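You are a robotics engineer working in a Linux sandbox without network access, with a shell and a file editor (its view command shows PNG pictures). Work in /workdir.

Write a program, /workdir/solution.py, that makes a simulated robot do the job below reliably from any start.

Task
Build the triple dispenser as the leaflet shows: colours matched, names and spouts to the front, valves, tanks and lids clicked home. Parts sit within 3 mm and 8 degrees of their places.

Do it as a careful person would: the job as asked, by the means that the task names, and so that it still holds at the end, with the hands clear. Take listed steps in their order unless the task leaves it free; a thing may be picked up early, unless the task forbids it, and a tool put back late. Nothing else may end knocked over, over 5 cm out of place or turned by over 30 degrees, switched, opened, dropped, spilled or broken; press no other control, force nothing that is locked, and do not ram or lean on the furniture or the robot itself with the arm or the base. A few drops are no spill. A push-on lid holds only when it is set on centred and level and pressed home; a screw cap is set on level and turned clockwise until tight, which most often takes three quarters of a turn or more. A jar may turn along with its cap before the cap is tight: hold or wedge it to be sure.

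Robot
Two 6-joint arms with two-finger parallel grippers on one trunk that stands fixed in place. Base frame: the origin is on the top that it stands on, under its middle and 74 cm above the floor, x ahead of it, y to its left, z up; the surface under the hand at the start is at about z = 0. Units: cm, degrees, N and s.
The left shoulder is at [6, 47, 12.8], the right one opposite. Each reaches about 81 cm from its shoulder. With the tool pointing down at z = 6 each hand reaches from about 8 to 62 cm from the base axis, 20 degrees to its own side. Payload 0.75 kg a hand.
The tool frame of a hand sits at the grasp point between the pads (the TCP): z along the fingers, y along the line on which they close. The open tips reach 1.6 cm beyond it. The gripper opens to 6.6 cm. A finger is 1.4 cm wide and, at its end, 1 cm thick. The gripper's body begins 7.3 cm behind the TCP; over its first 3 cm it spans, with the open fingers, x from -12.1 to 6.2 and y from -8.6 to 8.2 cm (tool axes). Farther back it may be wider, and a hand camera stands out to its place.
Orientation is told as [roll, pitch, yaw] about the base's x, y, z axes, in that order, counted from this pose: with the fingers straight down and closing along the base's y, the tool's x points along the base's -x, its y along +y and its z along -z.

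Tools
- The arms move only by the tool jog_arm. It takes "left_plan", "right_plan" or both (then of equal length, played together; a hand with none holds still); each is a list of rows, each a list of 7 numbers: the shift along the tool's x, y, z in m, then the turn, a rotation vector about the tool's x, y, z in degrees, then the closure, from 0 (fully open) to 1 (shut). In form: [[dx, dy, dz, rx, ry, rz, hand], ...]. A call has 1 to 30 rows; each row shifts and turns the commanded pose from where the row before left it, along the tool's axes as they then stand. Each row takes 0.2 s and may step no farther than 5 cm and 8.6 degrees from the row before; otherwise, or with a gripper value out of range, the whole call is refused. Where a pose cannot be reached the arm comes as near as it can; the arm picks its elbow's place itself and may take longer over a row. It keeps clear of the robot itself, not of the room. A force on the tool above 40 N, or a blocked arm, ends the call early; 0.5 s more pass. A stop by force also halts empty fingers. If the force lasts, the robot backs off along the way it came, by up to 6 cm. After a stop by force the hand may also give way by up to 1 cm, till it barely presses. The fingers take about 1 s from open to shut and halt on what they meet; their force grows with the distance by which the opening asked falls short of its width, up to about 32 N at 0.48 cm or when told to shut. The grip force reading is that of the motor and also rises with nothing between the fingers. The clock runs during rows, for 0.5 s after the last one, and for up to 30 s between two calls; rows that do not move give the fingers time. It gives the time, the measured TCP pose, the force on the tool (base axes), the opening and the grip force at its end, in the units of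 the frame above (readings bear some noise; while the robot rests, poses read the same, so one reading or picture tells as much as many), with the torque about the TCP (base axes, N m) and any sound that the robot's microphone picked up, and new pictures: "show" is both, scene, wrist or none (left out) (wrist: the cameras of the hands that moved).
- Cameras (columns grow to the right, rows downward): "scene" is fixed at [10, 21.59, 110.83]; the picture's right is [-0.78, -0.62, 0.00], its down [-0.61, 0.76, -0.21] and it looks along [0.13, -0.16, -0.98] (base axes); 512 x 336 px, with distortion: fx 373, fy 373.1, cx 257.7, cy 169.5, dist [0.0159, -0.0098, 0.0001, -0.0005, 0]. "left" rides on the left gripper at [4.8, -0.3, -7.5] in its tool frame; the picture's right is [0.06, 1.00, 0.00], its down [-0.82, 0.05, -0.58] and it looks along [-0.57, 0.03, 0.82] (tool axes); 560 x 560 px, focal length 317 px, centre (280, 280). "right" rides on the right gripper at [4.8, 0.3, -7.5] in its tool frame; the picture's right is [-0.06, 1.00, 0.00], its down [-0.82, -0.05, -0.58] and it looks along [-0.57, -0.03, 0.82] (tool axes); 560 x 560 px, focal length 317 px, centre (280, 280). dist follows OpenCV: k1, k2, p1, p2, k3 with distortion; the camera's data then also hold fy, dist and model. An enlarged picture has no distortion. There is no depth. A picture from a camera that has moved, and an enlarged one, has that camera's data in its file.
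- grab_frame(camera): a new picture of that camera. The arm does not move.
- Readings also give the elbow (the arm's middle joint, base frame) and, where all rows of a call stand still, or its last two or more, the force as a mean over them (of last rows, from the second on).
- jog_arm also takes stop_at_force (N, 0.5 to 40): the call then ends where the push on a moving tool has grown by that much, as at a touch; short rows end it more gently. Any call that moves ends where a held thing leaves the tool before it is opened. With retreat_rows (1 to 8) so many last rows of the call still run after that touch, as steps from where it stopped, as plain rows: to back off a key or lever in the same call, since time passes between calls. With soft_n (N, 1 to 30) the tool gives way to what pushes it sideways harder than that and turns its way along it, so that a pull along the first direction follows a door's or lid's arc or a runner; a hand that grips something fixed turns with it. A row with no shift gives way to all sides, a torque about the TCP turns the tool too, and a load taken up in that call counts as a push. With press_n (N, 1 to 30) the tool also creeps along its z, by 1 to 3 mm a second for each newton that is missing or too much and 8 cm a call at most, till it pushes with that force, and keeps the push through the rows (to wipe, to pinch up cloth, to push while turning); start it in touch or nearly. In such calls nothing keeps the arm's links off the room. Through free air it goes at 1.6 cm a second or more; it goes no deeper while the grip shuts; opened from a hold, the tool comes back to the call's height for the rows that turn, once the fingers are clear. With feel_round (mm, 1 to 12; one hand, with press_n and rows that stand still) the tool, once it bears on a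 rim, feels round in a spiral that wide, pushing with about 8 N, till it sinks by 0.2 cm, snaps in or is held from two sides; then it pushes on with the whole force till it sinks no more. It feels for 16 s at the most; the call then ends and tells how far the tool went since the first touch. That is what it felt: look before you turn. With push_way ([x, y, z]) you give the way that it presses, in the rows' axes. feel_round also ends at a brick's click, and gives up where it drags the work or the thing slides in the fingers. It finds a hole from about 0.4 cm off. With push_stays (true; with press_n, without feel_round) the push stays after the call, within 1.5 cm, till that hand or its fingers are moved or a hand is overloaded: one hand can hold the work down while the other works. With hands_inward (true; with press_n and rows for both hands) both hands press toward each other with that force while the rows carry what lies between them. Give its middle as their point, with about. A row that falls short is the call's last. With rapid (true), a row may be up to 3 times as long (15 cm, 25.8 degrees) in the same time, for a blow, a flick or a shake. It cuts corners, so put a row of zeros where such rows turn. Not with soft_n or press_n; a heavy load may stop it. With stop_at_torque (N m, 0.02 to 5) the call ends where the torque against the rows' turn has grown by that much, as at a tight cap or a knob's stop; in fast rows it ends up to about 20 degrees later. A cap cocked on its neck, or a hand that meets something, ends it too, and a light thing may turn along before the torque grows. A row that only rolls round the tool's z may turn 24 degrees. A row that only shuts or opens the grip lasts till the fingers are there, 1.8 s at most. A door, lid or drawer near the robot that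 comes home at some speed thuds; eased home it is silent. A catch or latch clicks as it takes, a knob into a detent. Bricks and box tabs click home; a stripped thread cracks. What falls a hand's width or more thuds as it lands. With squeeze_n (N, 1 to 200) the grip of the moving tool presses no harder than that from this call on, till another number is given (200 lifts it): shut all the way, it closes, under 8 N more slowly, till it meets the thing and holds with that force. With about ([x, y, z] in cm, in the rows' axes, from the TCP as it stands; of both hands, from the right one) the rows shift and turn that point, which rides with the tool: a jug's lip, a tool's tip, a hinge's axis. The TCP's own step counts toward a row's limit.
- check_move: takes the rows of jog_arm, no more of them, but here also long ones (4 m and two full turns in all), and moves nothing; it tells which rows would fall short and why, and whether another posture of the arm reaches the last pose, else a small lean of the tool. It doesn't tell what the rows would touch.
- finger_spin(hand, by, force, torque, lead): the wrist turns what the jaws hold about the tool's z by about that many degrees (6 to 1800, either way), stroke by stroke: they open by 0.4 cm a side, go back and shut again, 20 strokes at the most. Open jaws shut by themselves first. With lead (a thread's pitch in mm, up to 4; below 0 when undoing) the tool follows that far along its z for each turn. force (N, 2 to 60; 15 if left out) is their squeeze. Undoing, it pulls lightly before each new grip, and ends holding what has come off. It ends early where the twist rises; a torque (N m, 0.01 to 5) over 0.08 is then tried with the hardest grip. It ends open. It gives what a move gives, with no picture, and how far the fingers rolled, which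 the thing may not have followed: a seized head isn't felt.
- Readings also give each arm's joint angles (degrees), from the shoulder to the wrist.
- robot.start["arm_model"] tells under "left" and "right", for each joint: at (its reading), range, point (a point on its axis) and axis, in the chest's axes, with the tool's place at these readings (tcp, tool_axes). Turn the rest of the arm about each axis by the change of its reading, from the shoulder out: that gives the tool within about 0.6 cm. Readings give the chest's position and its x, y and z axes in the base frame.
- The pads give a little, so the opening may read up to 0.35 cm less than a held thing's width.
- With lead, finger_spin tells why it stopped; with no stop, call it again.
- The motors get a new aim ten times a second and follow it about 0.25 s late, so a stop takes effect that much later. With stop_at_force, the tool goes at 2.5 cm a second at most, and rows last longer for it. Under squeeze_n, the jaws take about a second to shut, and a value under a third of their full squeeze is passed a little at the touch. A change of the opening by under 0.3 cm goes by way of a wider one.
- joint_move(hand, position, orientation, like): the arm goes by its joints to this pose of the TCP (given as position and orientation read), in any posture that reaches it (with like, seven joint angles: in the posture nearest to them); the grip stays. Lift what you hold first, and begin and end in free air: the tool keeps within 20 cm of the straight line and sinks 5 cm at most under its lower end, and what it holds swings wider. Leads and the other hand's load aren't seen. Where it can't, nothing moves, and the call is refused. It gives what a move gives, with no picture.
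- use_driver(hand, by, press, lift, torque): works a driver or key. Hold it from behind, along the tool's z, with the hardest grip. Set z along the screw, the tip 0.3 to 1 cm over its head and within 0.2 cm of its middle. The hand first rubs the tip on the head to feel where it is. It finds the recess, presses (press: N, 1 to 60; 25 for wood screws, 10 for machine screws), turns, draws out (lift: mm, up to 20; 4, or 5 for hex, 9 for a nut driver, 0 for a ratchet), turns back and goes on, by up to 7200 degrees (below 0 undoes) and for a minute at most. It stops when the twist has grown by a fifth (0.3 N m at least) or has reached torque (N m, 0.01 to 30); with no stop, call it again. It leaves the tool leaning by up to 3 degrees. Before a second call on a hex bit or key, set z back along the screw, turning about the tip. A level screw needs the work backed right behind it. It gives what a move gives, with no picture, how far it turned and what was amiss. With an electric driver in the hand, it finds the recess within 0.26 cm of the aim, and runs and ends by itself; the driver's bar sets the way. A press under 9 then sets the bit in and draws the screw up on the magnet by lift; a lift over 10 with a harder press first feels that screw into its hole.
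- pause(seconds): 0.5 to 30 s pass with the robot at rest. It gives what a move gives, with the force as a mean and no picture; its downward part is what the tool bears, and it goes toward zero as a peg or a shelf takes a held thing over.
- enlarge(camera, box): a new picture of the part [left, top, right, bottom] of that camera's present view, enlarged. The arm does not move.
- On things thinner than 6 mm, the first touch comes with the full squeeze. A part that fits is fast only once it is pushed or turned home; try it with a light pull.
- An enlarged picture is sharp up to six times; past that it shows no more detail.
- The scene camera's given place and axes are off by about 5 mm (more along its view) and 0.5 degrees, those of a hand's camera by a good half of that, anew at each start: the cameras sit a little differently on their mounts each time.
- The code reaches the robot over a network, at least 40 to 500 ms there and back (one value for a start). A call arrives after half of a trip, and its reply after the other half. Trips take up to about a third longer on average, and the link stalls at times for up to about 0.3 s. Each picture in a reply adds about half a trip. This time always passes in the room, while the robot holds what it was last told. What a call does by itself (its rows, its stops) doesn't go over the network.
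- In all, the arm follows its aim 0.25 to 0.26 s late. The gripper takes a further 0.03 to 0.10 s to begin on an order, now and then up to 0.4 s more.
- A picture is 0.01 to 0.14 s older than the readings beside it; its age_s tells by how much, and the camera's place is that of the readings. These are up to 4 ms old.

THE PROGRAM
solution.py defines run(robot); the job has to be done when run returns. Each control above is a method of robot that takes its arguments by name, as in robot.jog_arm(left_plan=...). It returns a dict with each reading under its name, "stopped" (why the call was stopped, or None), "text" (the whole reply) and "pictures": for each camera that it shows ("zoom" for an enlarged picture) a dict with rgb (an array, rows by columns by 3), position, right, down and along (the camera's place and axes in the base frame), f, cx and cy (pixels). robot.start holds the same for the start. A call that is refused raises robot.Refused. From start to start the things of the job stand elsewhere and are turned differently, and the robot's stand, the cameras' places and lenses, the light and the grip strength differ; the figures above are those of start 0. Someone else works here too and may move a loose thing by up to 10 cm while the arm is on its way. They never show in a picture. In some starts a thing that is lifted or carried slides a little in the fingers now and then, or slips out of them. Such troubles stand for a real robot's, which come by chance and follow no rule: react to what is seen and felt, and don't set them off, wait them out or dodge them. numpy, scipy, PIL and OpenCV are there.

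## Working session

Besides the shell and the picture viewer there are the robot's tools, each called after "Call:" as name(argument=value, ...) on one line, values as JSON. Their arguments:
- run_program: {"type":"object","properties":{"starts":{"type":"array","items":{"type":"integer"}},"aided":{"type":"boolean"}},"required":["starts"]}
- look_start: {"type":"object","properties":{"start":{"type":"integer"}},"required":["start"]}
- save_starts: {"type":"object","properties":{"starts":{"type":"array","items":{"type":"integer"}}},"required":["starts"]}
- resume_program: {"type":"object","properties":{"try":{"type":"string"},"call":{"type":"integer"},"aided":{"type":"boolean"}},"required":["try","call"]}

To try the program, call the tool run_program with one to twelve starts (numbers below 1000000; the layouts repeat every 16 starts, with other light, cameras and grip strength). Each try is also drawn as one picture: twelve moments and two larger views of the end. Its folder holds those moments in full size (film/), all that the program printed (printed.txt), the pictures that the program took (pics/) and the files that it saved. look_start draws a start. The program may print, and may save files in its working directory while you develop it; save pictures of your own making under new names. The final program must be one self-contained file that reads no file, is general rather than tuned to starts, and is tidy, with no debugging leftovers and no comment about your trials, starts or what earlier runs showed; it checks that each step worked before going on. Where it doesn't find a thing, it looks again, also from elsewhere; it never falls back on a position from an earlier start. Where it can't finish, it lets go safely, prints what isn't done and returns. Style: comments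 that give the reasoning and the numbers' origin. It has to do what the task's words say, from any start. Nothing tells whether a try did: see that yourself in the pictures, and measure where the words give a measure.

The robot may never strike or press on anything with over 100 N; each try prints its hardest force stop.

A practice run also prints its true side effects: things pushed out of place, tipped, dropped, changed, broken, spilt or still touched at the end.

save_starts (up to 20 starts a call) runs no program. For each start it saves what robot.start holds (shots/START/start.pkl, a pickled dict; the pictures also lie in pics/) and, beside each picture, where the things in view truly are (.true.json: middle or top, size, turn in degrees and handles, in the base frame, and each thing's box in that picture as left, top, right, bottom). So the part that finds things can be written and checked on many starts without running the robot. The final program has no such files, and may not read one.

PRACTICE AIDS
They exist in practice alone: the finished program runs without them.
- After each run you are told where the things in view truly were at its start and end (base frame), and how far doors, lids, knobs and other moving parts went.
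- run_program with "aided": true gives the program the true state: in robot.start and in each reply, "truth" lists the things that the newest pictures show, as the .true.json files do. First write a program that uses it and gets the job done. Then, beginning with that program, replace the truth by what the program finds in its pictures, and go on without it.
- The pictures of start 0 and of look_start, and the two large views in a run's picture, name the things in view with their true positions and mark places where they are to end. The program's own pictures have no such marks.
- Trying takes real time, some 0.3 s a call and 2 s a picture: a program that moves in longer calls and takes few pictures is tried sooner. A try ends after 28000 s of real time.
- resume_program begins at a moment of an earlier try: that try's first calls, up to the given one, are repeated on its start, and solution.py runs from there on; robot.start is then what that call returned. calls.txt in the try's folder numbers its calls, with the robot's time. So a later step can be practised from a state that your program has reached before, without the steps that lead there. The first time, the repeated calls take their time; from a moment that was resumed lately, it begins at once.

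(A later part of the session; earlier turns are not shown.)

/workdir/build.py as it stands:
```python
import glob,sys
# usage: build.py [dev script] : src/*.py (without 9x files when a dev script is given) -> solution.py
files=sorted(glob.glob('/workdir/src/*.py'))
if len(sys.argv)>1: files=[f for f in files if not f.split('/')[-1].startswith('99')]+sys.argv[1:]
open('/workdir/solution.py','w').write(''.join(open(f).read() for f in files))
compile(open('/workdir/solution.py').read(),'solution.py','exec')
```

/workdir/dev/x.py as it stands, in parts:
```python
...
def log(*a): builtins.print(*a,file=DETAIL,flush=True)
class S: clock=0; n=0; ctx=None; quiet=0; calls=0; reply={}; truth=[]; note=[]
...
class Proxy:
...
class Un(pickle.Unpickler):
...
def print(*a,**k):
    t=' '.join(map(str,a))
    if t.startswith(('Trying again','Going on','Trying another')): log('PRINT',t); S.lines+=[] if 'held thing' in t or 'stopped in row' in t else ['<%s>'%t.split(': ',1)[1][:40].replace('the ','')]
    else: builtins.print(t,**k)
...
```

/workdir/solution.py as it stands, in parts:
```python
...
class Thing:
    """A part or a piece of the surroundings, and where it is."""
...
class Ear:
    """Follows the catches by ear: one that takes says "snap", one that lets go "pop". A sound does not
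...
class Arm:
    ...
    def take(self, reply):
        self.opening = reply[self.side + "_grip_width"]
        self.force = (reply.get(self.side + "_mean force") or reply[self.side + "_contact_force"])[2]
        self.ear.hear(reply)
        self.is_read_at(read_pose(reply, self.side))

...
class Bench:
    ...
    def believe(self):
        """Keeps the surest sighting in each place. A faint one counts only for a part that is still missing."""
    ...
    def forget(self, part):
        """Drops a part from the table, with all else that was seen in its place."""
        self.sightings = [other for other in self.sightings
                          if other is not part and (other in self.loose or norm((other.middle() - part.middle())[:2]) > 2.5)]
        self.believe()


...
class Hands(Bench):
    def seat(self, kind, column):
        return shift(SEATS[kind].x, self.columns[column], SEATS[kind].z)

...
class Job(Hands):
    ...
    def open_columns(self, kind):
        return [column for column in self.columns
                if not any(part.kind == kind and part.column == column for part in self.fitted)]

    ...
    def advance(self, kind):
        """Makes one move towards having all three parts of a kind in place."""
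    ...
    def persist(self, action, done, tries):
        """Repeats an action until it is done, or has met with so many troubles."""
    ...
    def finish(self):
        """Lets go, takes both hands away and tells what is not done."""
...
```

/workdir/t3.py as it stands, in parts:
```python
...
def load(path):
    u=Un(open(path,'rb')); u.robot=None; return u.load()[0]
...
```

Call:
run_program(starts=[272,273,274,275,276,277,278,279,280,281,282,283])

```text
start 272: the program ran to its end; ended at 1266 s after 750 calls; force stops 0; side effects: none; picture: runs/069_start272/film.png
truly, at the start (base frame, cm): name plate middle [15.7, -16.6, 1.2], turned 131.0 degrees; rubber seal middle [16.5, 18.6, 0.5], turned 110.0 degrees; strainer middle [23.8, 10.5, 1.5], turned 38.0 degrees; name plate middle [49.2, -20.2, 1.2], turned -143.0 degrees; rubber seal middle [49.0, 7.9, 0.5], turned -74.0 degrees; strainer middle [49.9, -0.7, 1.5], turned -83.0 degrees; name plate middle [52.6, -6.6, 1.2], turned -10.0 degrees; rubber seal middle [32.6, 40.7, 0.5], turned -85.0 degrees; strainer middle [38.5, -18.6, 1.5], turned -115.0 degrees; dosing valve middle [31.1, 49.5, 2.6], turned 72.0 degrees; dispenser tank middle [40.4, 32.2, 4.0], turned -92.0 degrees; tank lid middle [38.9, -28.6, 1.2], turned 55.0 degrees; dosing valve middle [30.9, 30.4, 2.6], turned -95.0 degrees; dispenser tank middle [51.8, 42.2, 4.0], turned -171.0 degrees; tank lid middle [41.2, -9.5, 1.2], turned -82.0 degrees; dosing valve middle [40.6, 40.3, 2.6], turned -96.0 degrees
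truly, at the end (base frame, cm): name plate middle [27.3, 18.5, 1.8], turned -90.0 degrees; name plate middle [27.3, 10.0, 1.8], turned -90.0 degrees; rubber seal middle [36.5, 1.5, 6.9], turned -95.0 degrees; name plate middle [27.3, 1.5, 1.8], turned -90.0 degrees; dosing valve middle [35.2, 18.5, 5.4], turned -90.0 degrees; dispenser tank middle [36.5, 18.5, 10.4], turned -119.0 degrees; tank lid middle [36.5, 18.5, 14.9], turned 152.0 degrees; dosing valve middle [35.2, 10.0, 5.4], turned -90.0 degrees; dispenser tank middle [36.5, 10.0, 10.4], turned 130.0 degrees; tank lid middle [36.5, 10.0, 14.8], turned -122.0 degrees; dosing valve middle [35.2, 1.5, 5.4], turned -90.0 degrees; dispenser tank middle [36.5, 1.5, 10.4], turned -142.0 degrees; tank lid middle [36.5, 1.5, 14.8], turned -98.0 degrees
Trying again: the blue plate is not where it was.
The dispenser is built.

start 273: the program ran to its end; ended at 1089 s after 677 calls; force stops 0; side effects: none; picture: runs/069_start273/film.png
truly, at the start (base frame, cm): name plate middle [16.1, -18.5, 1.2], turned 119.0 degrees; rubber seal middle [39.6, 12.6, 0.5], turned 169.0 degrees; strainer middle [20.7, -26.2, 1.5], turned -81.0 degrees; name plate middle [11.8, -29.9, 1.2], turned -66.0 degrees; rubber seal middle [28.7, 42.5, 0.5], turned 70.0 degrees; strainer middle [44.3, -15.2, 1.5], turned -53.0 degrees; name plate middle [28.1, -16.0, 1.2], turned 112.0 degrees; rubber seal middle [44.1, 44.1, 0.5], turned 79.0 degrees; strainer middle [56.9, -20.2, 1.5], turned 43.0 degrees; dosing valve middle [26.4, 50.3, 2.6], turned 126.0 degrees; dispenser tank middle [40.8, 33.2, 4.0], turned -65.0 degrees; tank lid middle [46.6, -33.4, 1.2], turned -57.0 degrees; dosing valve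 middle [31.5, 24.4, 2.6], turned -70.0 degrees; dispenser tank middle [55.1, 39.7, 4.0], turned 177.0 degrees; tank lid middle [36.6, -16.0, 1.2], turned -91.0 degrees; dosing valve middle [21.9, 35.2, 2.6], turned -110.0 degrees
truly, at the end (base frame, cm): name plate middle [22.3, 13.5, 1.8], turned -90.0 degrees; name plate middle [22.3, 5.0, 1.8], turned -90.0 degrees; strainer middle [31.5, 5.0, 14.1], turned -28.0 degrees; name plate middle [22.3, -3.5, 1.8], turned -90.0 degrees; rubber seal middle [31.5, -3.5, 6.9], turned 18.0 degrees; dosing valve middle [30.2, 13.5, 5.4], turned -90.0 degrees; dispenser tank middle [31.5, 13.5, 10.4], turned -106.0 degrees; tank lid middle [31.5, 13.5, 14.8], turned 41.0 degrees; dosing valve middle [30.2, 5.0, 5.4], turned -90.0 degrees; dispenser tank middle [31.5, 5.0, 10.4], turned 116.0 degrees; tank lid middle [31.5, 5.0, 14.9], turned -110.0 degrees; dosing valve middle [30.2, -3.5, 5.4], turned -90.0 degrees; dispenser tank middle [31.5, -3.5, 10.4], turned -109.0 degrees; tank lid middle [31.5, -3.5, 14.8], turned -37.0 degrees
The dispenser is built.

start 274: the program ran to its end; ended at 1108 s after 708 calls; force stops 0; side effects: none; picture: runs/069_start274/film.png
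truly, at the start (base frame, cm): name plate middle [41.2, 0.3, 1.2], turned -171.0 degrees; rubber seal middle [59.2, 54.8, 0.5], turned 148.0 degrees; strainer middle [50.4, -15.4, 1.5], turned -110.0 degrees; name plate middle [16.5, -9.5, 1.2], turned 164.0 degrees; rubber seal middle [47.2, 29.0, 0.5], turned -23.0 degrees; strainer middle [44.7, -25.7, 1.5], turned -166.0 degrees; name plate middle [42.3, 5.5, 1.2], turned 2.0 degrees; rubber seal middle [47.2, 59.6, 0.5], turned 26.0 degrees; strainer middle [47.7, -7.2, 1.5], turned 91.0 degrees; dosing valve middle [26.6, 56.5, 2.6], turned -108.0 degrees; dispenser tank middle [33.9, 42.4, 4.0], turned -87.0 degrees; tank lid middle [25.7, -23.2, 1.2], turned -142.0 degrees; dosing valve middle [17.6, 32.9, 2.6], turned -79.0 degrees; dispenser tank middle [48.1, 44.2, 4.0], turned -105.0 degrees; tank lid middle [26.4, -5.5, 1.2], turned -80.0 degrees; dosing valve middle [21.9, 43.6, 2.6], turned -81.0 degrees
truly, at the end (base frame, cm): name plate middle [22.2, 23.5, 1.8], turned -90.0 degrees; name plate middle [22.3, 15.0, 1.8], turned -90.0 degrees; rubber seal middle [31.4, 6.5, 6.9], turned -44.0 degrees; name plate middle [22.3, 6.5, 1.8], turned -90.0 degrees; dosing valve middle [30.2, 23.5, 5.4], turned -90.0 degrees; dispenser tank middle [31.5, 23.5, 10.4], turned -109.0 degrees; tank lid middle [31.5, 23.5, 14.8], turned -80.0 degrees; dosing valve middle [30.2, 15.0, 5.4], turned -90.0 degrees; dispenser tank middle [31.5, 15.0, 10.4], turned -171.0 degrees; tank lid middle [31.5, 15.0, 14.8], turned -60.0 degrees; dosing valve middle [30.2, 6.5, 5.4], turned -90.0 degrees; dispenser tank middle [31.5, 6.5, 10.4], turned -158.0 degrees; tank lid middle [31.5, 6.5, 14.8], turned -100.0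 degrees
Trying again: the blue valve is not where it was.
The dispenser is built.

start 275: the program ran to its end; ended at 1058 s after 760 calls; force stops 0; side effects: none; picture: runs/069_start275/film.png
truly, at the start (base frame, cm): name plate middle [25.9, -28.7, 1.2], turned 62.0 degrees; rubber seal middle [53.4, 49.4, 0.5], turned 150.0 degrees; strainer middle [20.1, 6.1, 1.5], turned -56.0 degrees; name plate middle [51.5, -9.8, 1.2], turned 132.0 degrees; rubber seal middle [37.2, 27.1, 0.5], turned 146.0 degrees; strainer middle [46.7, 18.3, 1.5], turned -60.0 degrees; name plate middle [51.8, -3.0, 1.2], turned -152.0 degrees; rubber seal middle [38.0, 34.9, 0.5], turned 89.0 degrees; strainer middle [56.8, -18.5, 1.5], turned 5.0 degrees; dosing valve middle [19.6, 38.5, 2.6], turned -64.0 degrees; dispenser tank middle [47.5, 38.3, 4.0], turned -104.0 degrees; tank lid middle [43.0, -30.0, 1.2], turned 62.0 degrees; dosing valve middle [28.7, 29.0, 2.6], turned -72.0 degrees; dispenser tank middle [34.9, 54.8, 4.0], turned -98.0 degrees; tank lid middle [43.9, -4.4, 1.2], turned -117.0 degrees; dosing valve middle [36.1, 41.7, 2.6], turned -74.0 degrees
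truly, at the end (base frame, cm): name plate middle [27.3, 18.5, 1.8], turned -90.0 degrees; name plate middle [27.3, 10.0, 1.8], turned -90.0 degrees; rubber seal middle [36.5, 1.5, 6.9], turned 46.0 degrees; name plate middle [27.3, 1.5, 1.8], turned -90.0 degrees; dosing valve middle [35.2, 18.5, 5.4], turned -90.0 degrees; dispenser tank middle [36.5, 18.5, 10.4], turned -138.0 degrees; tank lid middle [36.5, 18.5, 14.8], turned 160.0 degrees; dosing valve middle [35.2, 10.0, 5.4], turned -90.0 degrees; dispenser tank middle [36.5, 10.0, 10.4], turned -178.0 degrees; tank lid middle [36.5, 10.0, 14.8], turned -159.0 degrees; dosing valve middle [35.2, 1.5, 5.4], turned -90.0 degrees; dispenser tank middle [36.5, 1.5, 10.4], turned -159.0 degrees; tank lid middle [36.5, 1.5, 14.8], turned 116.0 degrees
Trying again: there is no room for the hand at the blue valve.
The dispenser is built.

start 276: the program ran to its end; ended at 1110 s after 690 calls; force stops 0; side effects: none; picture: runs/069_start276/film.png
truly, at the start (base frame, cm): name plate middle [32.7, -19.7, 1.2], turned 107.0 degrees; rubber seal middle [33.3, 56.7, 0.5], turned 90.0 degrees; name plate middle [19.8, -14.7, 1.2], turned -59.0 degrees; rubber seal middle [18.3, 8.4, 0.5], turned 143.0 degrees; strainer middle [53.4, -28.7, 1.5], turned -129.0 degrees; name plate middle [46.2, -7.8, 1.2], turned -81.0 degrees; rubber seal middle [44.7, 24.4, 0.5], turned -62.0 degrees; strainer middle [49.9, 8.6, 1.5], turned -125.0 degrees; dosing valve middle [22.1, 50.5, 2.6], turned -78.0 degrees; dispenser tank middle [42.4, 39.7, 4.0], turned -62.0 degrees; tank lid middle [40.8, -30.7, 1.2], turned 103.0 degrees; dosing valve middle [21.3, 26.7, 2.6], turned -96.0 degrees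; dispenser tank middle [47.4, 51.1, 4.0], turned -162.0 degrees; tank lid middle [29.5, -11.2, 1.2], turned -14.0 degrees; dosing valve middle [29.7, 37.5, 2.6], turned -121.0 degrees; dispenser tank middle [47.9, 31.8, 4.0], turned 85.0 degrees
truly, at the end (base frame, cm): name plate middle [27.2, 18.5, 1.8], turned -90.0 degrees; name plate middle [27.2, 10.0, 1.8], turned -90.0 degrees; rubber seal middle [36.5, 1.5, 6.9], turned 164.0 degrees; name plate middle [27.3, 1.6, 1.8], turned -90.0 degrees; dosing valve middle [35.2, 18.5, 5.4], turned -90.0 degrees; dispenser tank middle [36.5, 18.5, 10.4], turned -99.0 degrees; tank lid middle [36.5, 18.5, 14.8], turned -160.0 degrees; dosing valve middle [35.2, 10.0, 5.4], turned -90.0 degrees; dispenser tank middle [36.5, 10.0, 10.4], turned 136.0 degrees; tank lid middle [36.5, 10.0, 14.9], turned -31.0 degrees; dosing valve middle [35.2, 1.5, 5.4], turned -90.0 degrees; dispenser tank middle [36.5, 1.5, 10.4], turned 52.0 degrees; tank lid middle [36.5, 1.5, 14.9], turned -114.0 degrees
The dispenser is built.

start 277: the program ran to its end; ended at 1036 s after 711 calls; force stops 0; side effects: none; picture: runs/069_start277/film.png
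truly, at the start (base frame, cm): name plate middle [14.1, -26.2, 1.2], turned -143.0 degrees; rubber seal middle [17.3, 15.7, 0.5], turned -140.0 degrees; strainer middle [17.5, -2.9, 1.5], turned -115.0 degrees; name plate middle [45.6, -29.7, 1.2], turned -103.0 degrees; rubber seal middle [50.7, 24.9, 0.5], turned -133.0 degrees; strainer middle [51.9, -5.5, 1.5], turned 165.0 degrees; name plate middle [54.3, -13.5, 1.2], turned 102.0 degrees; rubber seal middle [19.4, 24.3, 0.5], turned 120.0 degrees; strainer middle [60.3, -12.2, 1.5], turned -9.0 degrees; dosing valve middle [19.7, 40.0, 2.6], turned -124.0 degrees; dispenser tank middle [45.4, 39.6, 4.0], turned -64.0 degrees; tank lid middle [29.3, -22.6, 1.2], turned 87.0 degrees; dosing valve middle [30.4, 30.7, 2.6], turned -94.0 degrees; dispenser tank middle [51.0, 51.0, 4.0], turned -111.0 degrees; tank lid middle [32.2, -13.1, 1.2], turned -77.0 degrees; dosing valve middle [32.5, 44.5, 2.6], turned 21.0 degrees
truly, at the end (base frame, cm): name plate middle [27.3, 18.5, 1.8], turned -90.0 degrees; name plate middle [27.3, 10.0, 1.8], turned -90.0 degrees; rubber seal middle [36.5, 1.5, 6.9], turned -93.0 degrees; name plate middle [27.3, 1.5, 1.8], turned -90.0 degrees; dosing valve middle [35.2, 18.5, 5.4], turned -90.0 degrees; dispenser tank middle [36.5, 18.5, 10.4], turned -84.0 degrees; tank lid middle [36.5, 18.5, 14.8], turned 165.0 degrees; dosing valve middle [35.2, 10.0, 5.4], turned -90.0 degrees; dispenser tank middle [36.5, 10.0, 10.4], turned -171.0 degrees; tank lid middle [36.5, 10.0, 14.8], turned -55.0 degrees; dosing valve middle [35.2, 1.5, 5.4], turned -90.0 degrees; dispenser tank middle [36.5, 1.5, 10.4], turned -130.0 degrees; tank lid middle [36.5, 1.5, 14.8], turned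 48.0 degrees
Trying again: the blue plate is not where it was.
The dispenser is built.

start 278: the program ran to its end; ended at 1115 s after 697 calls; force stops 0; side effects: none; picture: runs/069_start278/film.png
truly, at the start (base frame, cm): name plate middle [21.3, 1.8, 1.2], turned 176.0 degrees; rubber seal middle [21.4, -14.1, 0.5], turned 20.0 degrees; strainer middle [62.9, -25.4, 1.5], turned -171.0 degrees; name plate middle [14.0, -7.1, 1.2], turned -82.0 degrees; rubber seal middle [22.0, -3.5, 0.5], turned -147.0 degrees; strainer middle [44.5, 2.5, 1.5], turned -62.0 degrees; name plate middle [59.2, -17.5, 1.2], turned 41.0 degrees; rubber seal middle [44.2, 11.0, 0.5], turned 52.0 degrees; strainer middle [31.0, -25.8, 1.5], turned -126.0 degrees; dosing valve middle [34.2, 40.4, 2.6], turned -105.0 degrees; dispenser tank middle [39.7, 29.1, 4.0], turned -65.0 degrees; tank lid middle [37.8, -44.0, 1.2], turned 33.0 degrees; dosing valve middle [23.3, 19.3, 2.6], turned -84.0 degrees; dispenser tank middle [47.2, 38.1, 4.0], turned -124.0 degrees; tank lid middle [45.0, -14.1, 1.2], turned -109.0 degrees; dosing valve middle [26.4, 28.2, 2.6], turned -104.0 degrees
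truly, at the end (base frame, cm): name plate middle [27.3, 8.5, 1.8], turned -90.0 degrees; name plate middle [27.3, 0.0, 1.8], turned -90.0 degrees; strainer middle [36.4, 8.5, 14.1], turned -107.0 degrees; name plate middle [27.3, -8.5, 1.8], turned -89.0 degrees; rubber seal middle [36.5, 0.0, 6.9], turned -29.0 degrees; dosing valve middle [35.2, 8.5, 5.4], turned -90.0 degrees; dispenser tank middle [36.5, 8.5, 10.4], turned -106.0 degrees; tank lid middle [36.5, 8.5, 14.8], turned 30.0 degrees; dosing valve middle [35.2, 0.0, 5.4], turned -90.0 degrees; dispenser tank middle [36.5, 0.0, 10.4], turned -163.0 degrees; tank lid middle [36.5, 0.0, 14.9], turned -148.0 degrees; dosing valve middle [35.2, -8.5, 5.4], turned -90.0 degrees; dispenser tank middle [36.5, -8.5, 10.4], turned 147.0 degrees; tank lid middle [36.5, -8.5, 14.8], turned 115.0 degrees
The dispenser is built.

start 279: the program ran to its end; ended at 1115 s after 672 calls; force stops 0; side effects: none; picture: runs/069_start279/film.png
truly, at the start (base frame, cm): name plate middle [41.3, -1.7, 1.2], turned 35.0 degrees; rubber seal middle [54.4, 49.4, 0.5], turned 102.0 degrees; name plate middle [39.6, -17.1, 1.2], turned -85.0 degrees; rubber seal middle [49.1, 40.0, 0.5], turned -53.0 degrees; strainer middle [42.2, 16.5, 1.5], turned -70.0 degrees; name plate middle [53.7, -23.6, 1.2], turned 4.0 degrees; rubber seal middle [34.0, 50.5, 0.5], turned 107.0 degrees; strainer middle [23.6, -4.8, 1.5], turned -179.0 degrees; dosing valve middle [19.5, 52.2, 2.6], turned -107.0 degrees; dispenser tank middle [33.5, 41.5, 4.0], turned -85.0 degrees; tank lid middle [36.0, -26.0, 1.2], turned -84.0 degrees; dosing valve middle [21.8, 34.7, 2.6], turned -66.0 degrees; dispenser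 tank middle [34.8, 59.5, 4.0], turned -91.0 degrees; tank lid middle [31.9, -5.5, 1.2], turned -83.0 degrees; dosing valve middle [23.0, 44.3, 2.6], turned -97.0 degrees; dispenser tank middle [40.9, 40.9, 4.0], turned -85.0 degrees
truly, at the end (base frame, cm): name plate middle [22.3, 23.5, 1.8], turned -90.0 degrees; name plate middle [22.3, 15.0, 1.8], turned -90.0 degrees; name plate middle [22.3, 6.5, 1.8], turned -90.0 degrees; dosing valve middle [30.2, 23.5, 5.4], turned -90.0 degrees; dispenser tank middle [31.5, 23.5, 10.4], turned -105.0 degrees; tank lid middle [31.5, 23.5, 14.8], turned -4.0 degrees; dosing valve middle [30.2, 15.0, 5.4], turned -90.0 degrees; dispenser tank middle [31.5, 15.0, 10.4], turned -170.0 degrees; tank lid middle [31.5, 15.0, 14.8], turned -62.0 degrees; dosing valve middle [30.2, 6.5, 5.4], turned -90.0 degrees; dispenser tank middle [31.5, 6.5, 10.4], turned -125.0 degrees; tank lid middle [31.5, 6.5, 14.8], turned -17.0 degrees
Trying again: the right arm ended early: stopped in row 16 (right hand): the held thing left the tool; the commanded pose is now the measured one.
The dispenser is built.

start 280: the program ran to its end; ended at 1078 s after 693 calls; force stops 0; side effects: none; picture: runs/069_start280/film.png
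truly, at the start (base frame, cm): name plate middle [22.6, 15.8, 1.2], turned -23.0 degrees; rubber seal middle [44.4, 14.3, 0.5], turned 138.0 degrees; strainer middle [51.4, 22.3, 1.5], turned 1.0 degrees; name plate middle [50.8, -24.7, 1.2], turned 159.0 degrees; rubber seal middle [47.7, 56.3, 0.5], turned -58.0 degrees; strainer middle [16.6, -5.8, 1.5], turned 77.0 degrees; name plate middle [21.2, 3.1, 1.2], turned -40.0 degrees; rubber seal middle [44.9, 20.4, 0.5], turned -51.0 degrees; strainer middle [16.5, -14.9, 1.5], turned 121.0 degrees; dosing valve middle [31.6, 52.1, 2.6], turned -84.0 degrees; dispenser tank middle [39.9, 46.9, 4.0], turned -78.0 degrees; tank lid middle [33.3, -20.4, 1.2], turned -42.0 degrees; dosing valve middle [18.3, 32.9, 2.6], turned -102.0 degrees; dispenser tank middle [59.8, 42.8, 4.0], turned -105.0 degrees; tank lid middle [46.7, 3.5, 1.2], turned 59.0 degrees; dosing valve middle [27.9, 41.0, 2.6], turned -80.0 degrees
truly, at the end (base frame, cm): name plate middle [27.3, 23.5, 1.8], turned -90.0 degrees; rubber seal middle [36.5, 23.5, 6.9], turned 120.0 degrees; name plate middle [27.3, 15.0, 1.8], turned -90.0 degrees; name plate middle [27.3, 6.5, 1.8], turned -90.0 degrees; dosing valve middle [35.2, 23.5, 5.4], turned -90.0 degrees; dispenser tank middle [36.5, 23.5, 10.4], turned -117.0 degrees; tank lid middle [36.5, 23.5, 14.8], turned 39.0 degrees; dosing valve middle [35.2, 15.0, 5.4], turned -90.0 degrees; dispenser tank middle [36.5, 15.0, 10.4], turned -131.0 degrees; tank lid middle [36.5, 15.0, 14.8], turned 80.0 degrees; dosing valve middle [35.2, 6.5, 5.4], turned -90.0 degrees; dispenser tank middle [36.5, 6.5, 10.4], turned 158.0 degrees; tank lid middle [36.5, 6.5, 14.8], turned 179.0 degrees
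The dispenser is built.

start 281: the program ran to its end; ended at 1240 s after 743 calls; force stops 0; side effects: none; picture: runs/069_start281/film.png
truly, at the start (base frame, cm): name plate middle [12.8, -19.1, 1.2], turned 150.0 degrees; rubber seal middle [25.1, 43.2, 0.5], turned -89.0 degrees; strainer middle [23.0, -6.3, 1.5], turned 94.0 degrees; name plate middle [14.9, 11.2, 1.2], turned 158.0 degrees; rubber seal middle [37.8, 20.8, 0.5], turned -171.0 degrees; strainer middle [25.0, -24.3, 1.5], turned 62.0 degrees; name plate middle [51.0, -26.4, 1.2], turned 9.0 degrees; rubber seal middle [53.1, 44.7, 0.5], turned -74.0 degrees; strainer middle [42.0, 10.0, 1.5], turned -102.0 degrees; dosing valve middle [28.5, 54.3, 2.6], turned 157.0 degrees; dispenser tank middle [52.1, 38.6, 4.0], turned -4.0 degrees; tank lid middle [41.5, -30.6, 1.2], turned -176.0 degrees; dosing valve middle [17.6, 36.0, 2.6], turned -80.0 degrees; dispenser tank middle [40.4, 49.9, 4.0], turned -109.0 degrees; tank lid middle [41.0, -4.8, 1.2], turned -107.0 degrees; dosing valve middle [28.2, 36.2, 2.6], turned -57.0 degrees
truly, at the end (base frame, cm): name plate middle [22.3, 23.5, 1.8], turned -90.0 degrees; name plate middle [22.3, 15.0, 1.8], turned -91.0 degrees; name plate middle [22.3, 6.5, 1.8], turned -90.0 degrees; rubber seal middle [31.5, 6.5, 6.9], turned 146.0 degrees; dosing valve middle [30.2, 23.5, 5.4], turned -90.0 degrees; dispenser tank middle [31.5, 23.5, 10.4], turned -27.0 degrees; tank lid middle [31.5, 23.5, 14.8], turned -74.0 degrees; dosing valve middle [30.2, 15.0, 5.4], turned -90.0 degrees; dispenser tank middle [31.5, 15.0, 10.4], turned -166.0 degrees; tank lid middle [31.5, 15.0, 14.8], turned -88.0 degrees; dosing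 valve middle [30.2, 6.5, 5.4], turned -90.0 degrees; dispenser tank middle [31.5, 6.5, 10.4], turned -164.0 degrees; tank lid middle [31.5, 6.5, 14.8], turned -43.0 degrees
The dispenser is built.

start 282: the program ran to its end; ended at 1008 s after 676 calls; force stops 0; side effects: none; picture: runs/069_start282/film.png
truly, at the start (base frame, cm): name plate middle [49.9, -11.7, 1.2], turned -57.0 degrees; rubber seal middle [51.3, -1.4, 0.5], turned -23.0 degrees; strainer middle [44.2, -0.2, 1.5], turned -130.0 degrees; name plate middle [62.6, -30.4, 1.2], turned 174.0 degrees; rubber seal middle [31.7, 33.7, 0.5], turned 176.0 degrees; strainer middle [14.1, -8.3, 1.5], turned 142.0 degrees; name plate middle [23.1, -4.1, 1.2], turned 67.0 degrees; rubber seal middle [46.4, 16.1, 0.5], turned -177.0 degrees; strainer middle [35.9, -50.2, 1.5], turned 23.0 degrees; dosing valve middle [18.3, 32.6, 2.6], turned -102.0 degrees; dispenser tank middle [39.8, 21.3, 4.0], turned -84.0 degrees; tank lid middle [49.9, -30.2, 1.2], turned -53.0 degrees; dosing valve middle [19.4, 9.3, 2.6], turned -139.0 degrees; dispenser tank middle [46.4, 29.1, 4.0], turned -79.0 degrees; tank lid middle [38.3, -19.0, 1.2], turned 133.0 degrees; dosing valve middle [18.1, 19.2, 2.6], turned 17.0 degrees
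truly, at the end (base frame, cm): name plate middle [27.3, 8.5, 1.8], turned -90.0 degrees; strainer middle [36.5, 8.4, 14.1], turned -168.0 degrees; name plate middle [27.3, 0.0, 1.8], turned -90.0 degrees; name plate middle [27.3, -8.5, 1.8], turned -90.0 degrees; rubber seal middle [36.5, 0.0, 6.9], turned 123.0 degrees; dosing valve middle [35.2, 8.5, 5.4], turned -90.0 degrees; dispenser tank middle [36.5, 8.5, 10.4], turned -101.0 degrees; tank lid middle [36.5, 8.5, 14.8], turned -75.0 degrees; dosing valve middle [35.2, 0.0, 5.4], turned -90.0 degrees; dispenser tank middle [36.5, 0.0, 10.4], turned -120.0 degrees; tank lid middle [36.5, 0.0, 14.8], turned 52.0 degrees; dosing valve middle [35.2, -8.5, 5.4], turned -90.0 degrees; dispenser tank middle [36.5, -8.5, 10.4], turned -25.0 degrees; tank lid middle [36.5, -8.5, 14.8], turned -82.0 degrees
The dispenser is built.

start 283: the program ran to its end; ended at 1038 s after 710 calls; force stops 0; side effects: none; picture: runs/069_start283/film.png
truly, at the start (base frame, cm): name plate middle [17.8, -23.3, 1.2], turned 150.0 degrees; rubber seal middle [53.9, 3.9, 0.5], turned -169.0 degrees; strainer middle [49.8, -16.3, 1.5], turned -50.0 degrees; name plate middle [53.0, -25.2, 1.2], turned -170.0 degrees; rubber seal middle [50.7, 56.0, 0.5], turned -76.0 degrees; strainer middle [16.0, 2.0, 1.5], turned 51.0 degrees; name plate middle [24.6, -20.6, 1.2], turned 104.0 degrees; rubber seal middle [52.5, 17.3, 0.5], turned 21.0 degrees; strainer middle [46.5, 0.8, 1.5], turned 20.0 degrees; dosing valve middle [30.9, 50.6, 2.6], turned 137.0 degrees; dispenser tank middle [54.5, 39.6, 4.0], turned -112.0 degrees; tank lid middle [44.2, -35.7, 1.2], turned -118.0 degrees; dosing valve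 middle [33.2, 29.0, 2.6], turned -62.0 degrees; dispenser tank middle [46.5, 50.1, 4.0], turned -101.0 degrees; tank lid middle [36.1, -11.5, 1.2], turned 175.0 degrees; dosing valve middle [31.6, 39.4, 2.6], turned -82.0 degrees
truly, at the end (base frame, cm): name plate middle [27.3, 18.5, 1.8], turned -90.0 degrees; rubber seal middle [36.5, 1.5, 6.9], turned 151.0 degrees; strainer middle [36.5, 1.6, 14.1], turned -30.0 degrees; name plate middle [27.3, 10.0, 1.8], turned -90.0 degrees; name plate middle [27.2, 1.5, 1.8], turned -90.0 degrees; strainer middle [36.4, 10.0, 14.1], turned -15.0 degrees; dosing valve middle [35.2, 18.5, 5.4], turned -90.0 degrees; dispenser tank middle [36.5, 18.5, 10.4], turned -141.0 degrees; tank lid middle [36.5, 18.5, 14.8], turned -24.0 degrees; dosing valve middle [35.2, 10.0, 5.4], turned -90.0 degrees; dispenser tank middle [36.5, 10.0, 10.4], turned -162.0 degrees; tank lid middle [36.5, 10.0, 14.8], turned -124.0 degrees; dosing valve middle [35.2, 1.5, 5.4], turned -90.0 degrees; dispenser tank middle [36.5, 1.5, 10.4], turned -141.0 degrees; tank lid middle [36.5, 1.5, 14.8], turned 161.0 degrees
Trying again: the orange plate is not where it was.
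The dispenser is built.
```

```bash
cd /workdir && cmp solution.py solution_v9.py && echo same && cat ends.py && python3 ends.py 069
```

```text
same
import sys,glob,cv2,numpy as np
t=[]
for d in sorted(glob.glob('/workdir/runs/%s_*'%sys.argv[1])):
    im=cv2.imread(sorted(glob.glob(d+'/film/*.png'))[-1]); h,w=im.shape[:2]
    c=im[int(h*.05):int(h*.75),int(w*.15):int(w*.85)]
    c=cv2.resize(c,(448,294),interpolation=cv2.INTER_CUBIC); cv2.putText(c,d.split('start')[1],(4,16),0,.55,(0,255,255),1); t.append(c)
while len(t)%3: t.append(t[0]*0)
cv2.imwrite('/workdir/v/ends.png',np.vstack([np.hstack(t[i:i+3]) for i in range(0,len(t),3)])); print(h,w)
400 640
```

View /workdir/v/ends.png

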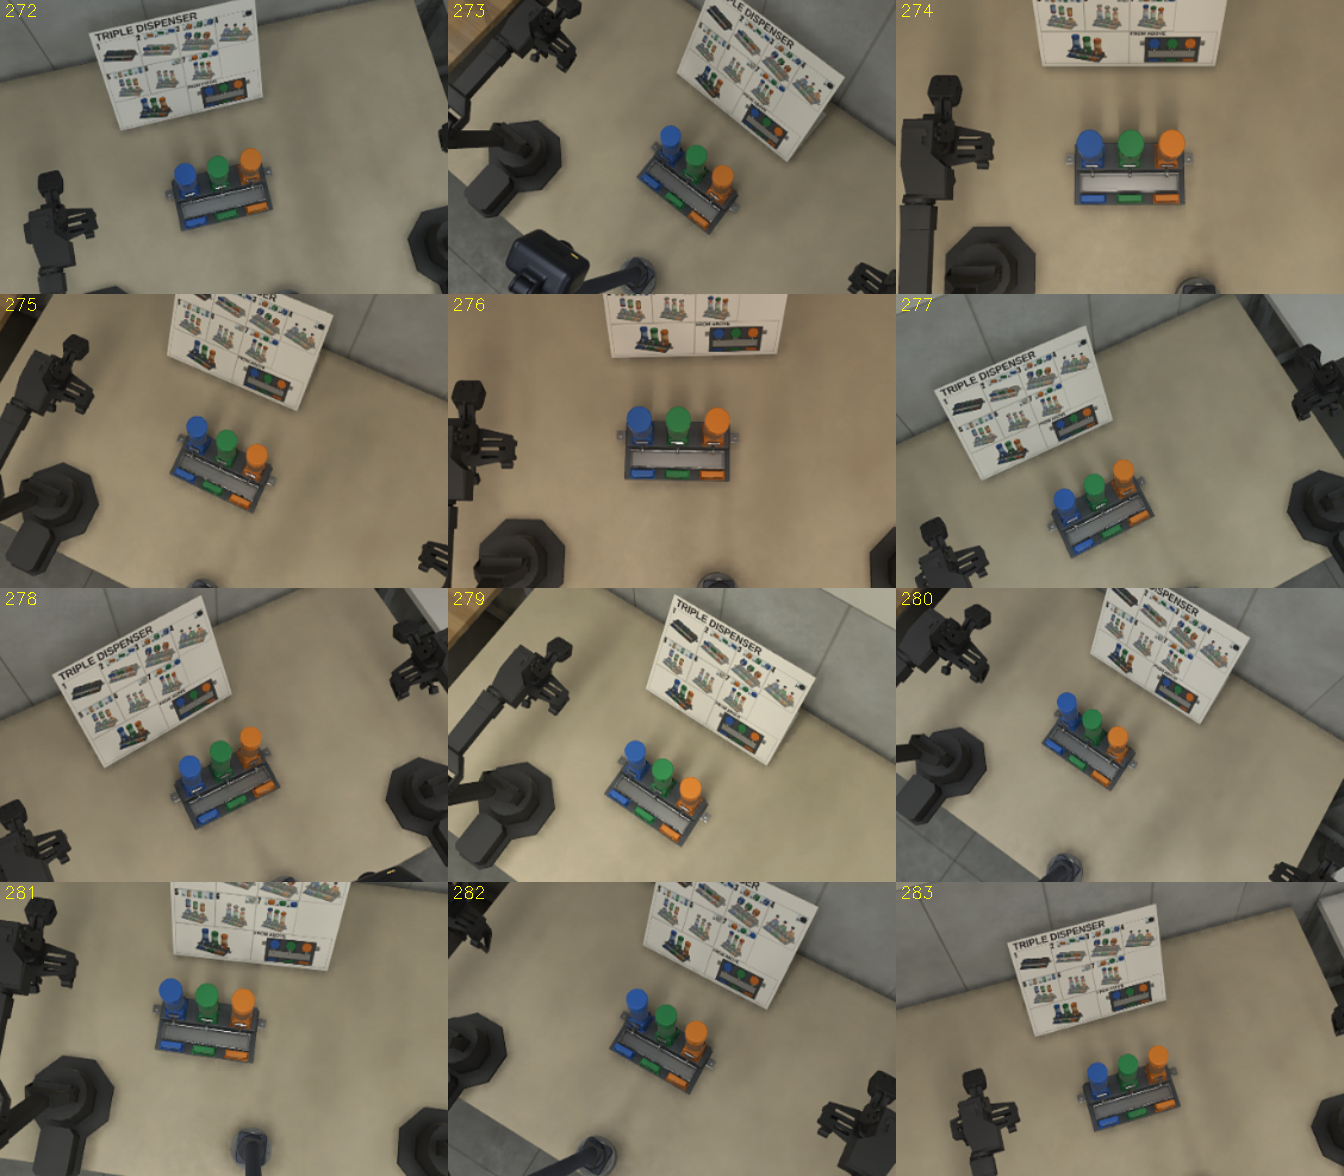

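```bash
cd /workdir && sed -n 1,12p runs/068_start264/calls.txt | cut -c1-200; sed -n 184,192p runs/068_start264/calls.txt | cut -c1-200; wc -l runs/068_start26[349]/calls.txt; sed -n 150,200p runs/068_start269/detail.txt | cut -c1-150; grep -n "^DONE\|^==\|INJECT\|TROUBLE\|examine" runs/068_start263/detail.txt | tail -16 | cut -c1-170; cat dev/tum.py | head -40
```

```text
1 2.5 s jog_arm
2 5.6 s jog_arm
3 5.7 s grab_frame
4 10.1 s jog_arm
5 10.2 s grab_frame
6 12.8 s jog_arm
7 12.9 s grab_frame
8 16.6 s jog_arm
9 16.6 s grab_frame
10 20.8 s jog_arm
11 20.9 s grab_frame
12 23.8 s jog_arm
184 296.2 s grab_frame
185 299.1 s jog_arm
186 300.7 s jog_arm
187 302.3 s pause
188 304.6 s jog_arm
189 306.8 s jog_arm
190 306.9 s grab_frame
191 314.7 s jog_arm
192 314.7 s grab_frame
 1006 runs/068_start263/calls.txt
  568 runs/068_start264/calls.txt
  319 runs/068_start269/calls.txt
 1893 total
      fit 36 held c149 76 0.84 [ 0.00 -0.05 -0.06  0.21 -0.07  0.09] [0.02 0.02 0.03]
      held moved [-0.06  0.00  0.06 -0.07  0.21 -0.09] w 1.28 True
   HEARD thud c150
   INJECT travel 16 23 [27.01 10.24 12.31] c151
DONE g.pla l0 thud DROP:travel
      fit 37 base True c154 344 0.92 [-0.05  0.06 -0.06  0.16  0.16  0.14] [0.01 0.01 0.02]
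      coverage 0.20
      fit 38 seated plate inf c154 2 0.00 [ 0.01 -0.00  0.01 -0.05  0.46  0.13] [0.10 0.10 0.40]
      fit 39 base True c157 350 0.92 [-0.01  0.02 -0.11 -0.03  0.19  0.07] [0.02 0.01 0.02]
      coverage 0.44
      fit 40 seated plate inf c157 22 0.73 [-0.03 -0.01 -0.41  1.20 -1.50 -0.04] [0.09 0.09 0.16]
PRINT Trying again: the green plate does not sit in its place.
 = examine green plate [27.10 10.18  1.76] c157
      fit 41 base True c159 446 0.95 [-0.03  0.01 -0.02 -0.09  0.15 -0.02] [0.01 0.01 0.02]
      fit 42 base True c162 423 0.97 [ 0.05  0.02 -0.01 -0.03 -0.58  0.28] [0.01 0.02 0.02]
      find_pose score 0.83 resting False lead 0.0
      fit 43 base True c165 329 0.65 [ 0.11  0.02  0.02 -0.04 -0.19 -0.14] [0.02 0.01 0.03]
      fit 44 base True c169 408 0.95 [-0.05  0.04 -0.06 -0.07  0.28  0.09] [0.02 0.01 0.02]
      find_pose score 0.85 resting False lead 0.0
      fit 45 base True c172 389 0.97 [-0.03 -0.01 -0.09 -0.23  0.52  0.00] [0.02 0.02 0.02]
      find_pose score 0.85 resting False lead 0.0
      fit 46 base True c176 439 0.96 [ 0.07 -0.04  0.01 -0.37 -0.55 -0.44] [0.01 0.02 0.02]
      find_pose score 0.84 resting False lead 0.0
   examined True 6 middle [31.28  9.69  1.46] tilt 88 resting False fallen True front False truth ([31.5, 9.5, 1.5], 90)

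== green plate [30.08  9.70] left tilt 24 cost 5.4 -> [13.17 10.79] t319 c177 [-56.77  11.21 137.65 -84.93  41.80 136.16]
      fit 47 table c180 56 0.00 [0.00 0.00 0.00 0.00 0.00 0.00] [0.37 0.74 0.73]
TROUBLE the green plate is not where it was []
PRINT Trying again: the green plate is not where it was.
 = examine green plate [31.28  9.69  1.46] c181
      fit 48 base True c183 556 0.95 [-0.03 -0.03  0.02 -0.09 -0.02  0.00] [0.01 0.01 0.02]
      fit 49 base True c186 505 0.79 [ 0.05 -0.02 -0.04 -0.10 -0.22 -0.03] [0.01 0.01 0.02]
      find_pose score 0.82 resting False lead 1.6
      fit 50 base True c190 404 0.81 [ 0.04 -0.05 -0.03 -0.31 -0.44 -0.21] [0.01 0.02 0.02]
      fit 51 base True c193 452 0.91 [ 0.01  0.04 -0.12 -0.19  0.29  0.39] [0.01 0.01 0.01]
      find_pose score 0.80 resting False lead 1.6
   examined True 4 middle [31.27  9.67  1.49] tilt 91 resting False fallen True front True truth ([31.5, 9.5, 1.5], 90)

== green plate [30.07  9.68] left tilt 32 cost 5.1 -> [13.08  6.14] t371 c194 [-59.58  16.95 130.69 -89.26  42.77 136.73]
      fit 52 table c197 50 0.00 [0.00 0.00 0.00 0.00 0.00 0.00] [0.37 0.74 0.73]
TROUBLE the green plate is not where it was []
PRINT Trying again: the green plate is not where it was.
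 = examine green plate [31.27  9.67  1.49] c198
      fit 53 base True c200 548 0.94 [ 0.00 -0.02  0.01 -0.09 -0.08  0.01] [0.01 0.01 0.02]
      fit 54 base True c203 511 0.80 [ 0.07 -0.02 -0.03 -0.08 -0.25 -0.00] [0.01 0.01 0.02]
      find_pose score 0.81 resting False lead 1.6
      fit 55 base True c207 402 0.80 [ 0.03 -0.04 -0.01 -0.22 -0.33 -0.20] [0.01 0.02 0.02]
      fit 56 base True c210 437 0.94 [-0.02  0.03 -0.13 -0.24  0.28  0.34] [0.01 0.01 0.01]
      find_pose score 0.80 resting False lead 1.6
   examined True 4 middle [31.27  9.69  1.51] tilt 91 resting False fallen True front True truth ([31.5, 9.5, 1.5], 90)

643:DONE str l0 
649:== strainer [ 19.59 -24.53] right tilt -24 cost 2.1 -> orange t932 c569 [65.01 32.35 57.89 -2.08 65.85  5.11]
674:DONE str r-24 
681:== orange lid [ 29.86 -14.45] right tilt -24 cost 3.9 -> orange t976 c595 [65.02 32.69 58.32 -2.11 65.07  5.20]
710:DONE o.lid r-24 
730:== green lid [32.19 -5.36] left tilt -8 cost 2.4 -> green t1041 c634 [-51.75   5.24  97.03   1.77  69.91 -12.53]
761:DONE g.lid l-8 
783:== blue lid [ 36.61 -25.97] right tilt 0 cost 5.8 -> [16.00 -6.00] t1118 c678 [ 76.29  22.29 100.32   0.00  57.40  -4.39]
807:DONE b.lid r0 relay 
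809:== blue lid [16.04 -5.94] left tilt 0 cost 1.8 -> blue t1160 c702 [-42.06  -0.97 104.53   0.00  76.44  -2.36]
821:   INJECT travel 14 20 [31.71 23.52 21.42] c717
822:DONE b.lid l0 DROP:travel
828: = examine blue lid [31.72 23.78 14.94] c723
832:   examined False 2 middle [31.58 23.18  8.94] tilt 84 resting False fallen False front True truth ([31.5, 15.0, 14.8], 0)
833: = examine blue lid [55.78  9.80  6.64] c735
837:   examined False 2 middle [58.73  8.67  3.51] tilt 88 resting False fallen False front True truth ([31.5, 15.0, 14.8], 0)

# ---- targeted drop harness ----
_full_run=run
def run(robot):
    global P_DROP, CAP
    seed=int(robot.start['pictures']['scene']['rgb'].astype(np.int64).sum())
    CAP=36
    if seed%5<2:
        P_DROP=.25; builtins.print('mode inj'); return _full_run(robot)
    P_DROP=0; builtins.print('mode tumble'); CAP=32
    job=Job(Proxy(robot)); rnd=random.Random(seed)
    try:
        job.look_round()
        kinds=['plate','valve','tank','strainer','lid']; rnd.shuffle(kinds); bad=set()
        for kind in kinds*2:
            try:
                job.upset=False
                opts=[(p,best_move(job.room(but=p),p,p.pose,p.pose)) for p in job.loose if p.kind==kind and p.standing() and p.evidence>FAINT]
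                opts=[o for o in opts if o[1].side and o[1].cost<3]
                if not opts or kind in bad: continue
                part,m=rnd.choice(opts); log('\n#### DROP',part,'c%d'%S.calls); S.lines.append('#'+kind[:3]+' c%d'%S.calls)
                job.last_place=part.middle(); job.pick(part,m); arm=job.arms[m.side]; room=job.room()
                for _ in range(3000):
                    place=np.array([rnd.uniform(18,46),rnd.uniform(-25,45),0])
                    if room.distance(np.array([place]),3)<1: continue
                    tool=tool_at(*(place+(0,0,rnd.uniform(8,12)+2*(part.kind=='tank'))),rnd.uniform(-180,180),0)@turn(x=rnd.uniform(-30,30),y=rnd.choice([-1,1])*rnd.uniform(45,65))
                    q=inverse(tool,m.side)
                    if posture_cost(q)<1.5 and room.clearance(q,m.side,hand_points(6.6))[0]>2: break
                job.travel(m.side,tool); arm.grip(6.6); arm.grip(0)
                job.last_kind=kind; job.recover(m.side); tries=4
                for _ in range(8):
                    try:
                        job.search(kind)
                        fallen=[p for p in job.loose if p.fallen and not p.suspect]
                        if not fallen:
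                            have=[p for p in job.loose if p.kind==kind and p.standing()]
                            S.lines.append('OK' if len(have)>=3 else 'LOST'); break
                        job.stand_up(fallen[0])
                    except Trouble as e:
                        log('TROUBLE',e); S.lines.append('<%s>'%str(e)[:40]); tries-=1
```

```bash
cd /workdir && sed -n 157p runs/068_start269/calls.txt; sed -n 188p runs/068_start264/calls.txt; sed -n 723p runs/068_start263/calls.txt
cat > dev/res.py <<'P'

# ---- resume the three failed drops of run 068 ----
def run(robot):
    global CAP
    CAP=13
    clock=robot.pause(seconds=.5); t=clock['clock']
    start,kind,calls,done,place=((269,'plate',157,('orange','blue'),(27.1,10.2,0)) if t<290 else
                           (264,'valve',188,('orange',),(33.6,18.3,0)) if t<400 else (263,'lid',723,('orange','green'),(31.7,23.5,0)))
    u=Un(open('/workdir/runs/068_start%d/state_%s.pkl'%(start,kind),'rb')); u.robot=Proxy(robot); job,_=u.load(); S.calls=calls+1
    for side,arm in job.arms.items():
        arm.take(clock); arm.command=arm.q+arm.sag; arm.way=np.zeros(6); arm.closure=float(np.clip(1-arm.opening/6.6,0,1))
    gone=[p for p in job.loose if p.kind==kind and not (start==264 and p.colour=='blue')]
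    for p in gone: job.forget(p)
    for c in done: 
        p=Thing(kind,c,job.seat(kind,c)); p.column=c; job.fitted.append(p)
    job.believe()
    job.ear.odds={frozenset((p.kind,p.column) for p in job.fitted if p.kind in Ear.FRAILTY):1.0}
    job.upset=True; job.last_kind=kind; job.last_place=np.array(place); job.parked={'right'}; S.lines.append('resumed %d'%start)
    try:
        try: job.persist(lambda: job.advance(kind), lambda: not job.open_columns(kind), 5); builtins.print('KIND DONE')
        except (Trouble, robot.Refused) as trouble: print(f"Giving up: {trouble}.")
        job.finish()
    except Exception as e:
        log(traceback.format_exc()); print('CRASH',repr(e)[:200])
    builtins.print('; '.join(S.lines))
P
cat dev/full.py dev/res.py > dev/x.py; python3 build.py dev/x.py; mkdir -p /tmp/mock; cd /tmp/mock; python3 - <<'P'
import pickle,runpy,glob
st=pickle.load(open(sorted(glob.glob('/workdir/shots/*/start.pkl'))[0],'rb'))
for c in (250,305,1200):
  class R:
    start=st
    class Refused(Exception): pass
    def __getattr__(s,n): return lambda **k: dict(st,stopped=None,text='',clock=c)
  runpy.run_path('/workdir/solution.py')['run'](R())
P
cd /workdir
```

```text
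157 262.1 s grab_frame
188 304.6 s jog_arm
723 1201.2 s grab_frame
CRASH KeyError('zoom')
resumed 269
CRASH KeyError('zoom')
resumed 264
CRASH KeyError('zoom')
resumed 263
```

Call:
resume_program(try="068_start269", call=157, aided=true)

```text
start 269: the program ran to its end; ended at 429 s after 86 calls; force stops 0; side effects: none; picture: runs/070_start269/film.png
truly, at the start (base frame, cm): name plate middle [43.3, 13.6, 1.2], turned -69.0 degrees; rubber seal middle [53.4, -2.1, 0.5], turned -44.0 degrees; strainer middle [48.5, -9.3, 1.5], turned 121.0 degrees; name plate middle [56.3, -18.7, 1.2], turned 40.0 degrees; rubber seal middle [48.9, 22.4, 0.5], turned -58.0 degrees; strainer middle [53.0, -34.3, 1.5], turned -77.0 degrees; name plate middle [47.0, -26.5, 1.2], turned 141.0 degrees; rubber seal middle [53.0, 28.5, 0.5], turned 157.0 degrees; strainer middle [46.0, 3.6, 1.5], turned 178.0 degrees; dosing valve middle [23.9, 47.5, 2.6], turned -80.0 degrees; dispenser tank middle [40.8, 42.3, 4.0], turned -4.0 degrees; tank lid middle [27.4, -18.0, 1.2], turned 84.0 degrees; dosing valve middle [32.2, 31.1, 2.6], turned -66.0 degrees; dispenser tank middle [51.3, 48.7, 4.0], turned 9.0 degrees; tank lid middle [39.8, -10.7, 1.2], turned -81.0 degrees; dosing valve middle [17.7, 28.5, 2.6], turned -62.0 degrees
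truly, at the end (base frame, cm): name plate middle [27.3, 18.5, 1.8], turned -90.0 degrees; rubber seal middle [53.4, -2.1, 0.5], turned -44.0 degrees; strainer middle [48.5, -9.3, 1.5], turned 121.0 degrees; name plate middle [27.3, 10.0, 1.8], turned -90.0 degrees; rubber seal middle [48.9, 22.4, 0.5], turned -58.0 degrees; strainer middle [53.0, -34.3, 1.5], turned -77.0 degrees; name plate middle [27.3, 1.5, 1.8], turned -90.0 degrees; rubber seal middle [53.0, 28.5, 0.5], turned 157.0 degrees; strainer middle [46.0, 3.6, 1.5], turned 178.0 degrees; dosing valve middle [23.9, 47.5, 2.6], turned -80.0 degrees; dispenser tank middle [40.8, 42.3, 4.0], turned -4.0 degrees; tank lid middle [27.4, -18.0, 1.2], turned 84.0 degrees; dosing valve middle [32.2, 31.1, 2.6], turned -66.0 degrees; dispenser tank middle [51.3, 48.7, 4.0], turned 9.0 degrees; tank lid middle [39.8, -10.7, 1.2], turned -81.0 degrees; dosing valve middle [17.7, 28.5, 2.6], turned -62.0 degrees
KIND DONE
Not done: blue valve, green valve, orange valve, blue seal, green seal, orange seal, blue tank, green tank, orange tank, blue strainer, green strainer, orange strainer, blue lid, green lid, orange lid.
resumed 269; X0^; g.pla l0 relay; X0; g.pla l0 wedge1
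```

Call:
resume_program(try="068_start264", call=188, aided=true)

```text
start 264: the program ran to its end; ended at 636 s after 181 calls; force stops 0; side effects: none; picture: runs/071_start264/film.png
truly, at the start (base frame, cm): name plate middle [22.6, 15.8, 1.2], turned -23.0 degrees; rubber seal middle [44.4, 14.3, 0.5], turned 138.0 degrees; strainer middle [51.4, 22.3, 1.5], turned 1.0 degrees; name plate middle [50.8, -24.7, 1.2], turned 159.0 degrees; rubber seal middle [47.7, 56.3, 0.5], turned -58.0 degrees; strainer middle [16.6, -5.8, 1.5], turned 77.0 degrees; name plate middle [21.2, 3.1, 1.2], turned -40.0 degrees; rubber seal middle [44.9, 20.4, 0.5], turned -51.0 degrees; strainer middle [16.5, -14.9, 1.5], turned 121.0 degrees; dosing valve middle [31.6, 52.1, 2.6], turned -84.0 degrees; dispenser tank middle [39.9, 46.9, 4.0], turned -78.0 degrees; tank lid middle [33.3, -20.4, 1.2], turned -42.0 degrees; dosing valve middle [18.3, 32.9, 2.6], turned -102.0 degrees; dispenser tank middle [59.8, 42.8, 4.0], turned -105.0 degrees; tank lid middle [46.7, 3.5, 1.2], turned 59.0 degrees; dosing valve middle [27.9, 41.0, 2.6], turned -80.0 degrees
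truly, at the end (base frame, cm): name plate middle [27.3, 23.5, 1.8], turned -90.0 degrees; rubber seal middle [44.4, 14.3, 0.5], turned 138.0 degrees; strainer middle [51.4, 22.3, 1.5], turned 1.0 degrees; name plate middle [27.3, 15.0, 1.8], turned -90.0 degrees; rubber seal middle [47.7, 56.3, 0.5], turned -58.0 degrees; strainer middle [16.6, -5.8, 1.5], turned 77.0 degrees; name plate middle [27.3, 6.5, 1.8], turned -90.0 degrees; rubber seal middle [44.9, 20.4, 0.5], turned -51.0 degrees; strainer middle [16.5, -14.9, 1.5], turned 121.0 degrees; dosing valve middle [35.2, 23.5, 5.4], turned -90.0 degrees; dispenser tank middle [39.9, 46.9, 4.0], turned -78.0 degrees; tank lid middle [33.3, -20.4, 1.2], turned -42.0 degrees; dosing valve middle [35.2, 15.0, 5.4], turned -90.0 degrees; dispenser tank middle [59.8, 42.8, 4.0], turned -105.0 degrees; tank lid middle [46.7, 3.5, 1.2], turned 59.0 degrees; dosing valve middle [35.2, 6.5, 5.4], turned -90.0 degrees
KIND DONE
Not done: blue seal, green seal, orange seal, blue tank, green tank, orange tank, blue strainer, green strainer, orange strainer, blue lid, green lid, orange lid.
resumed 264; X-; X-; X89; g.val l8 relay; X0; g.val l0 snap; b.val l-8 ease17>9 | PINCHb.v snap
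```

```bash
cd /workdir; ls -d runs/07*
```

```text
runs/070_start269
runs/071_start264
```

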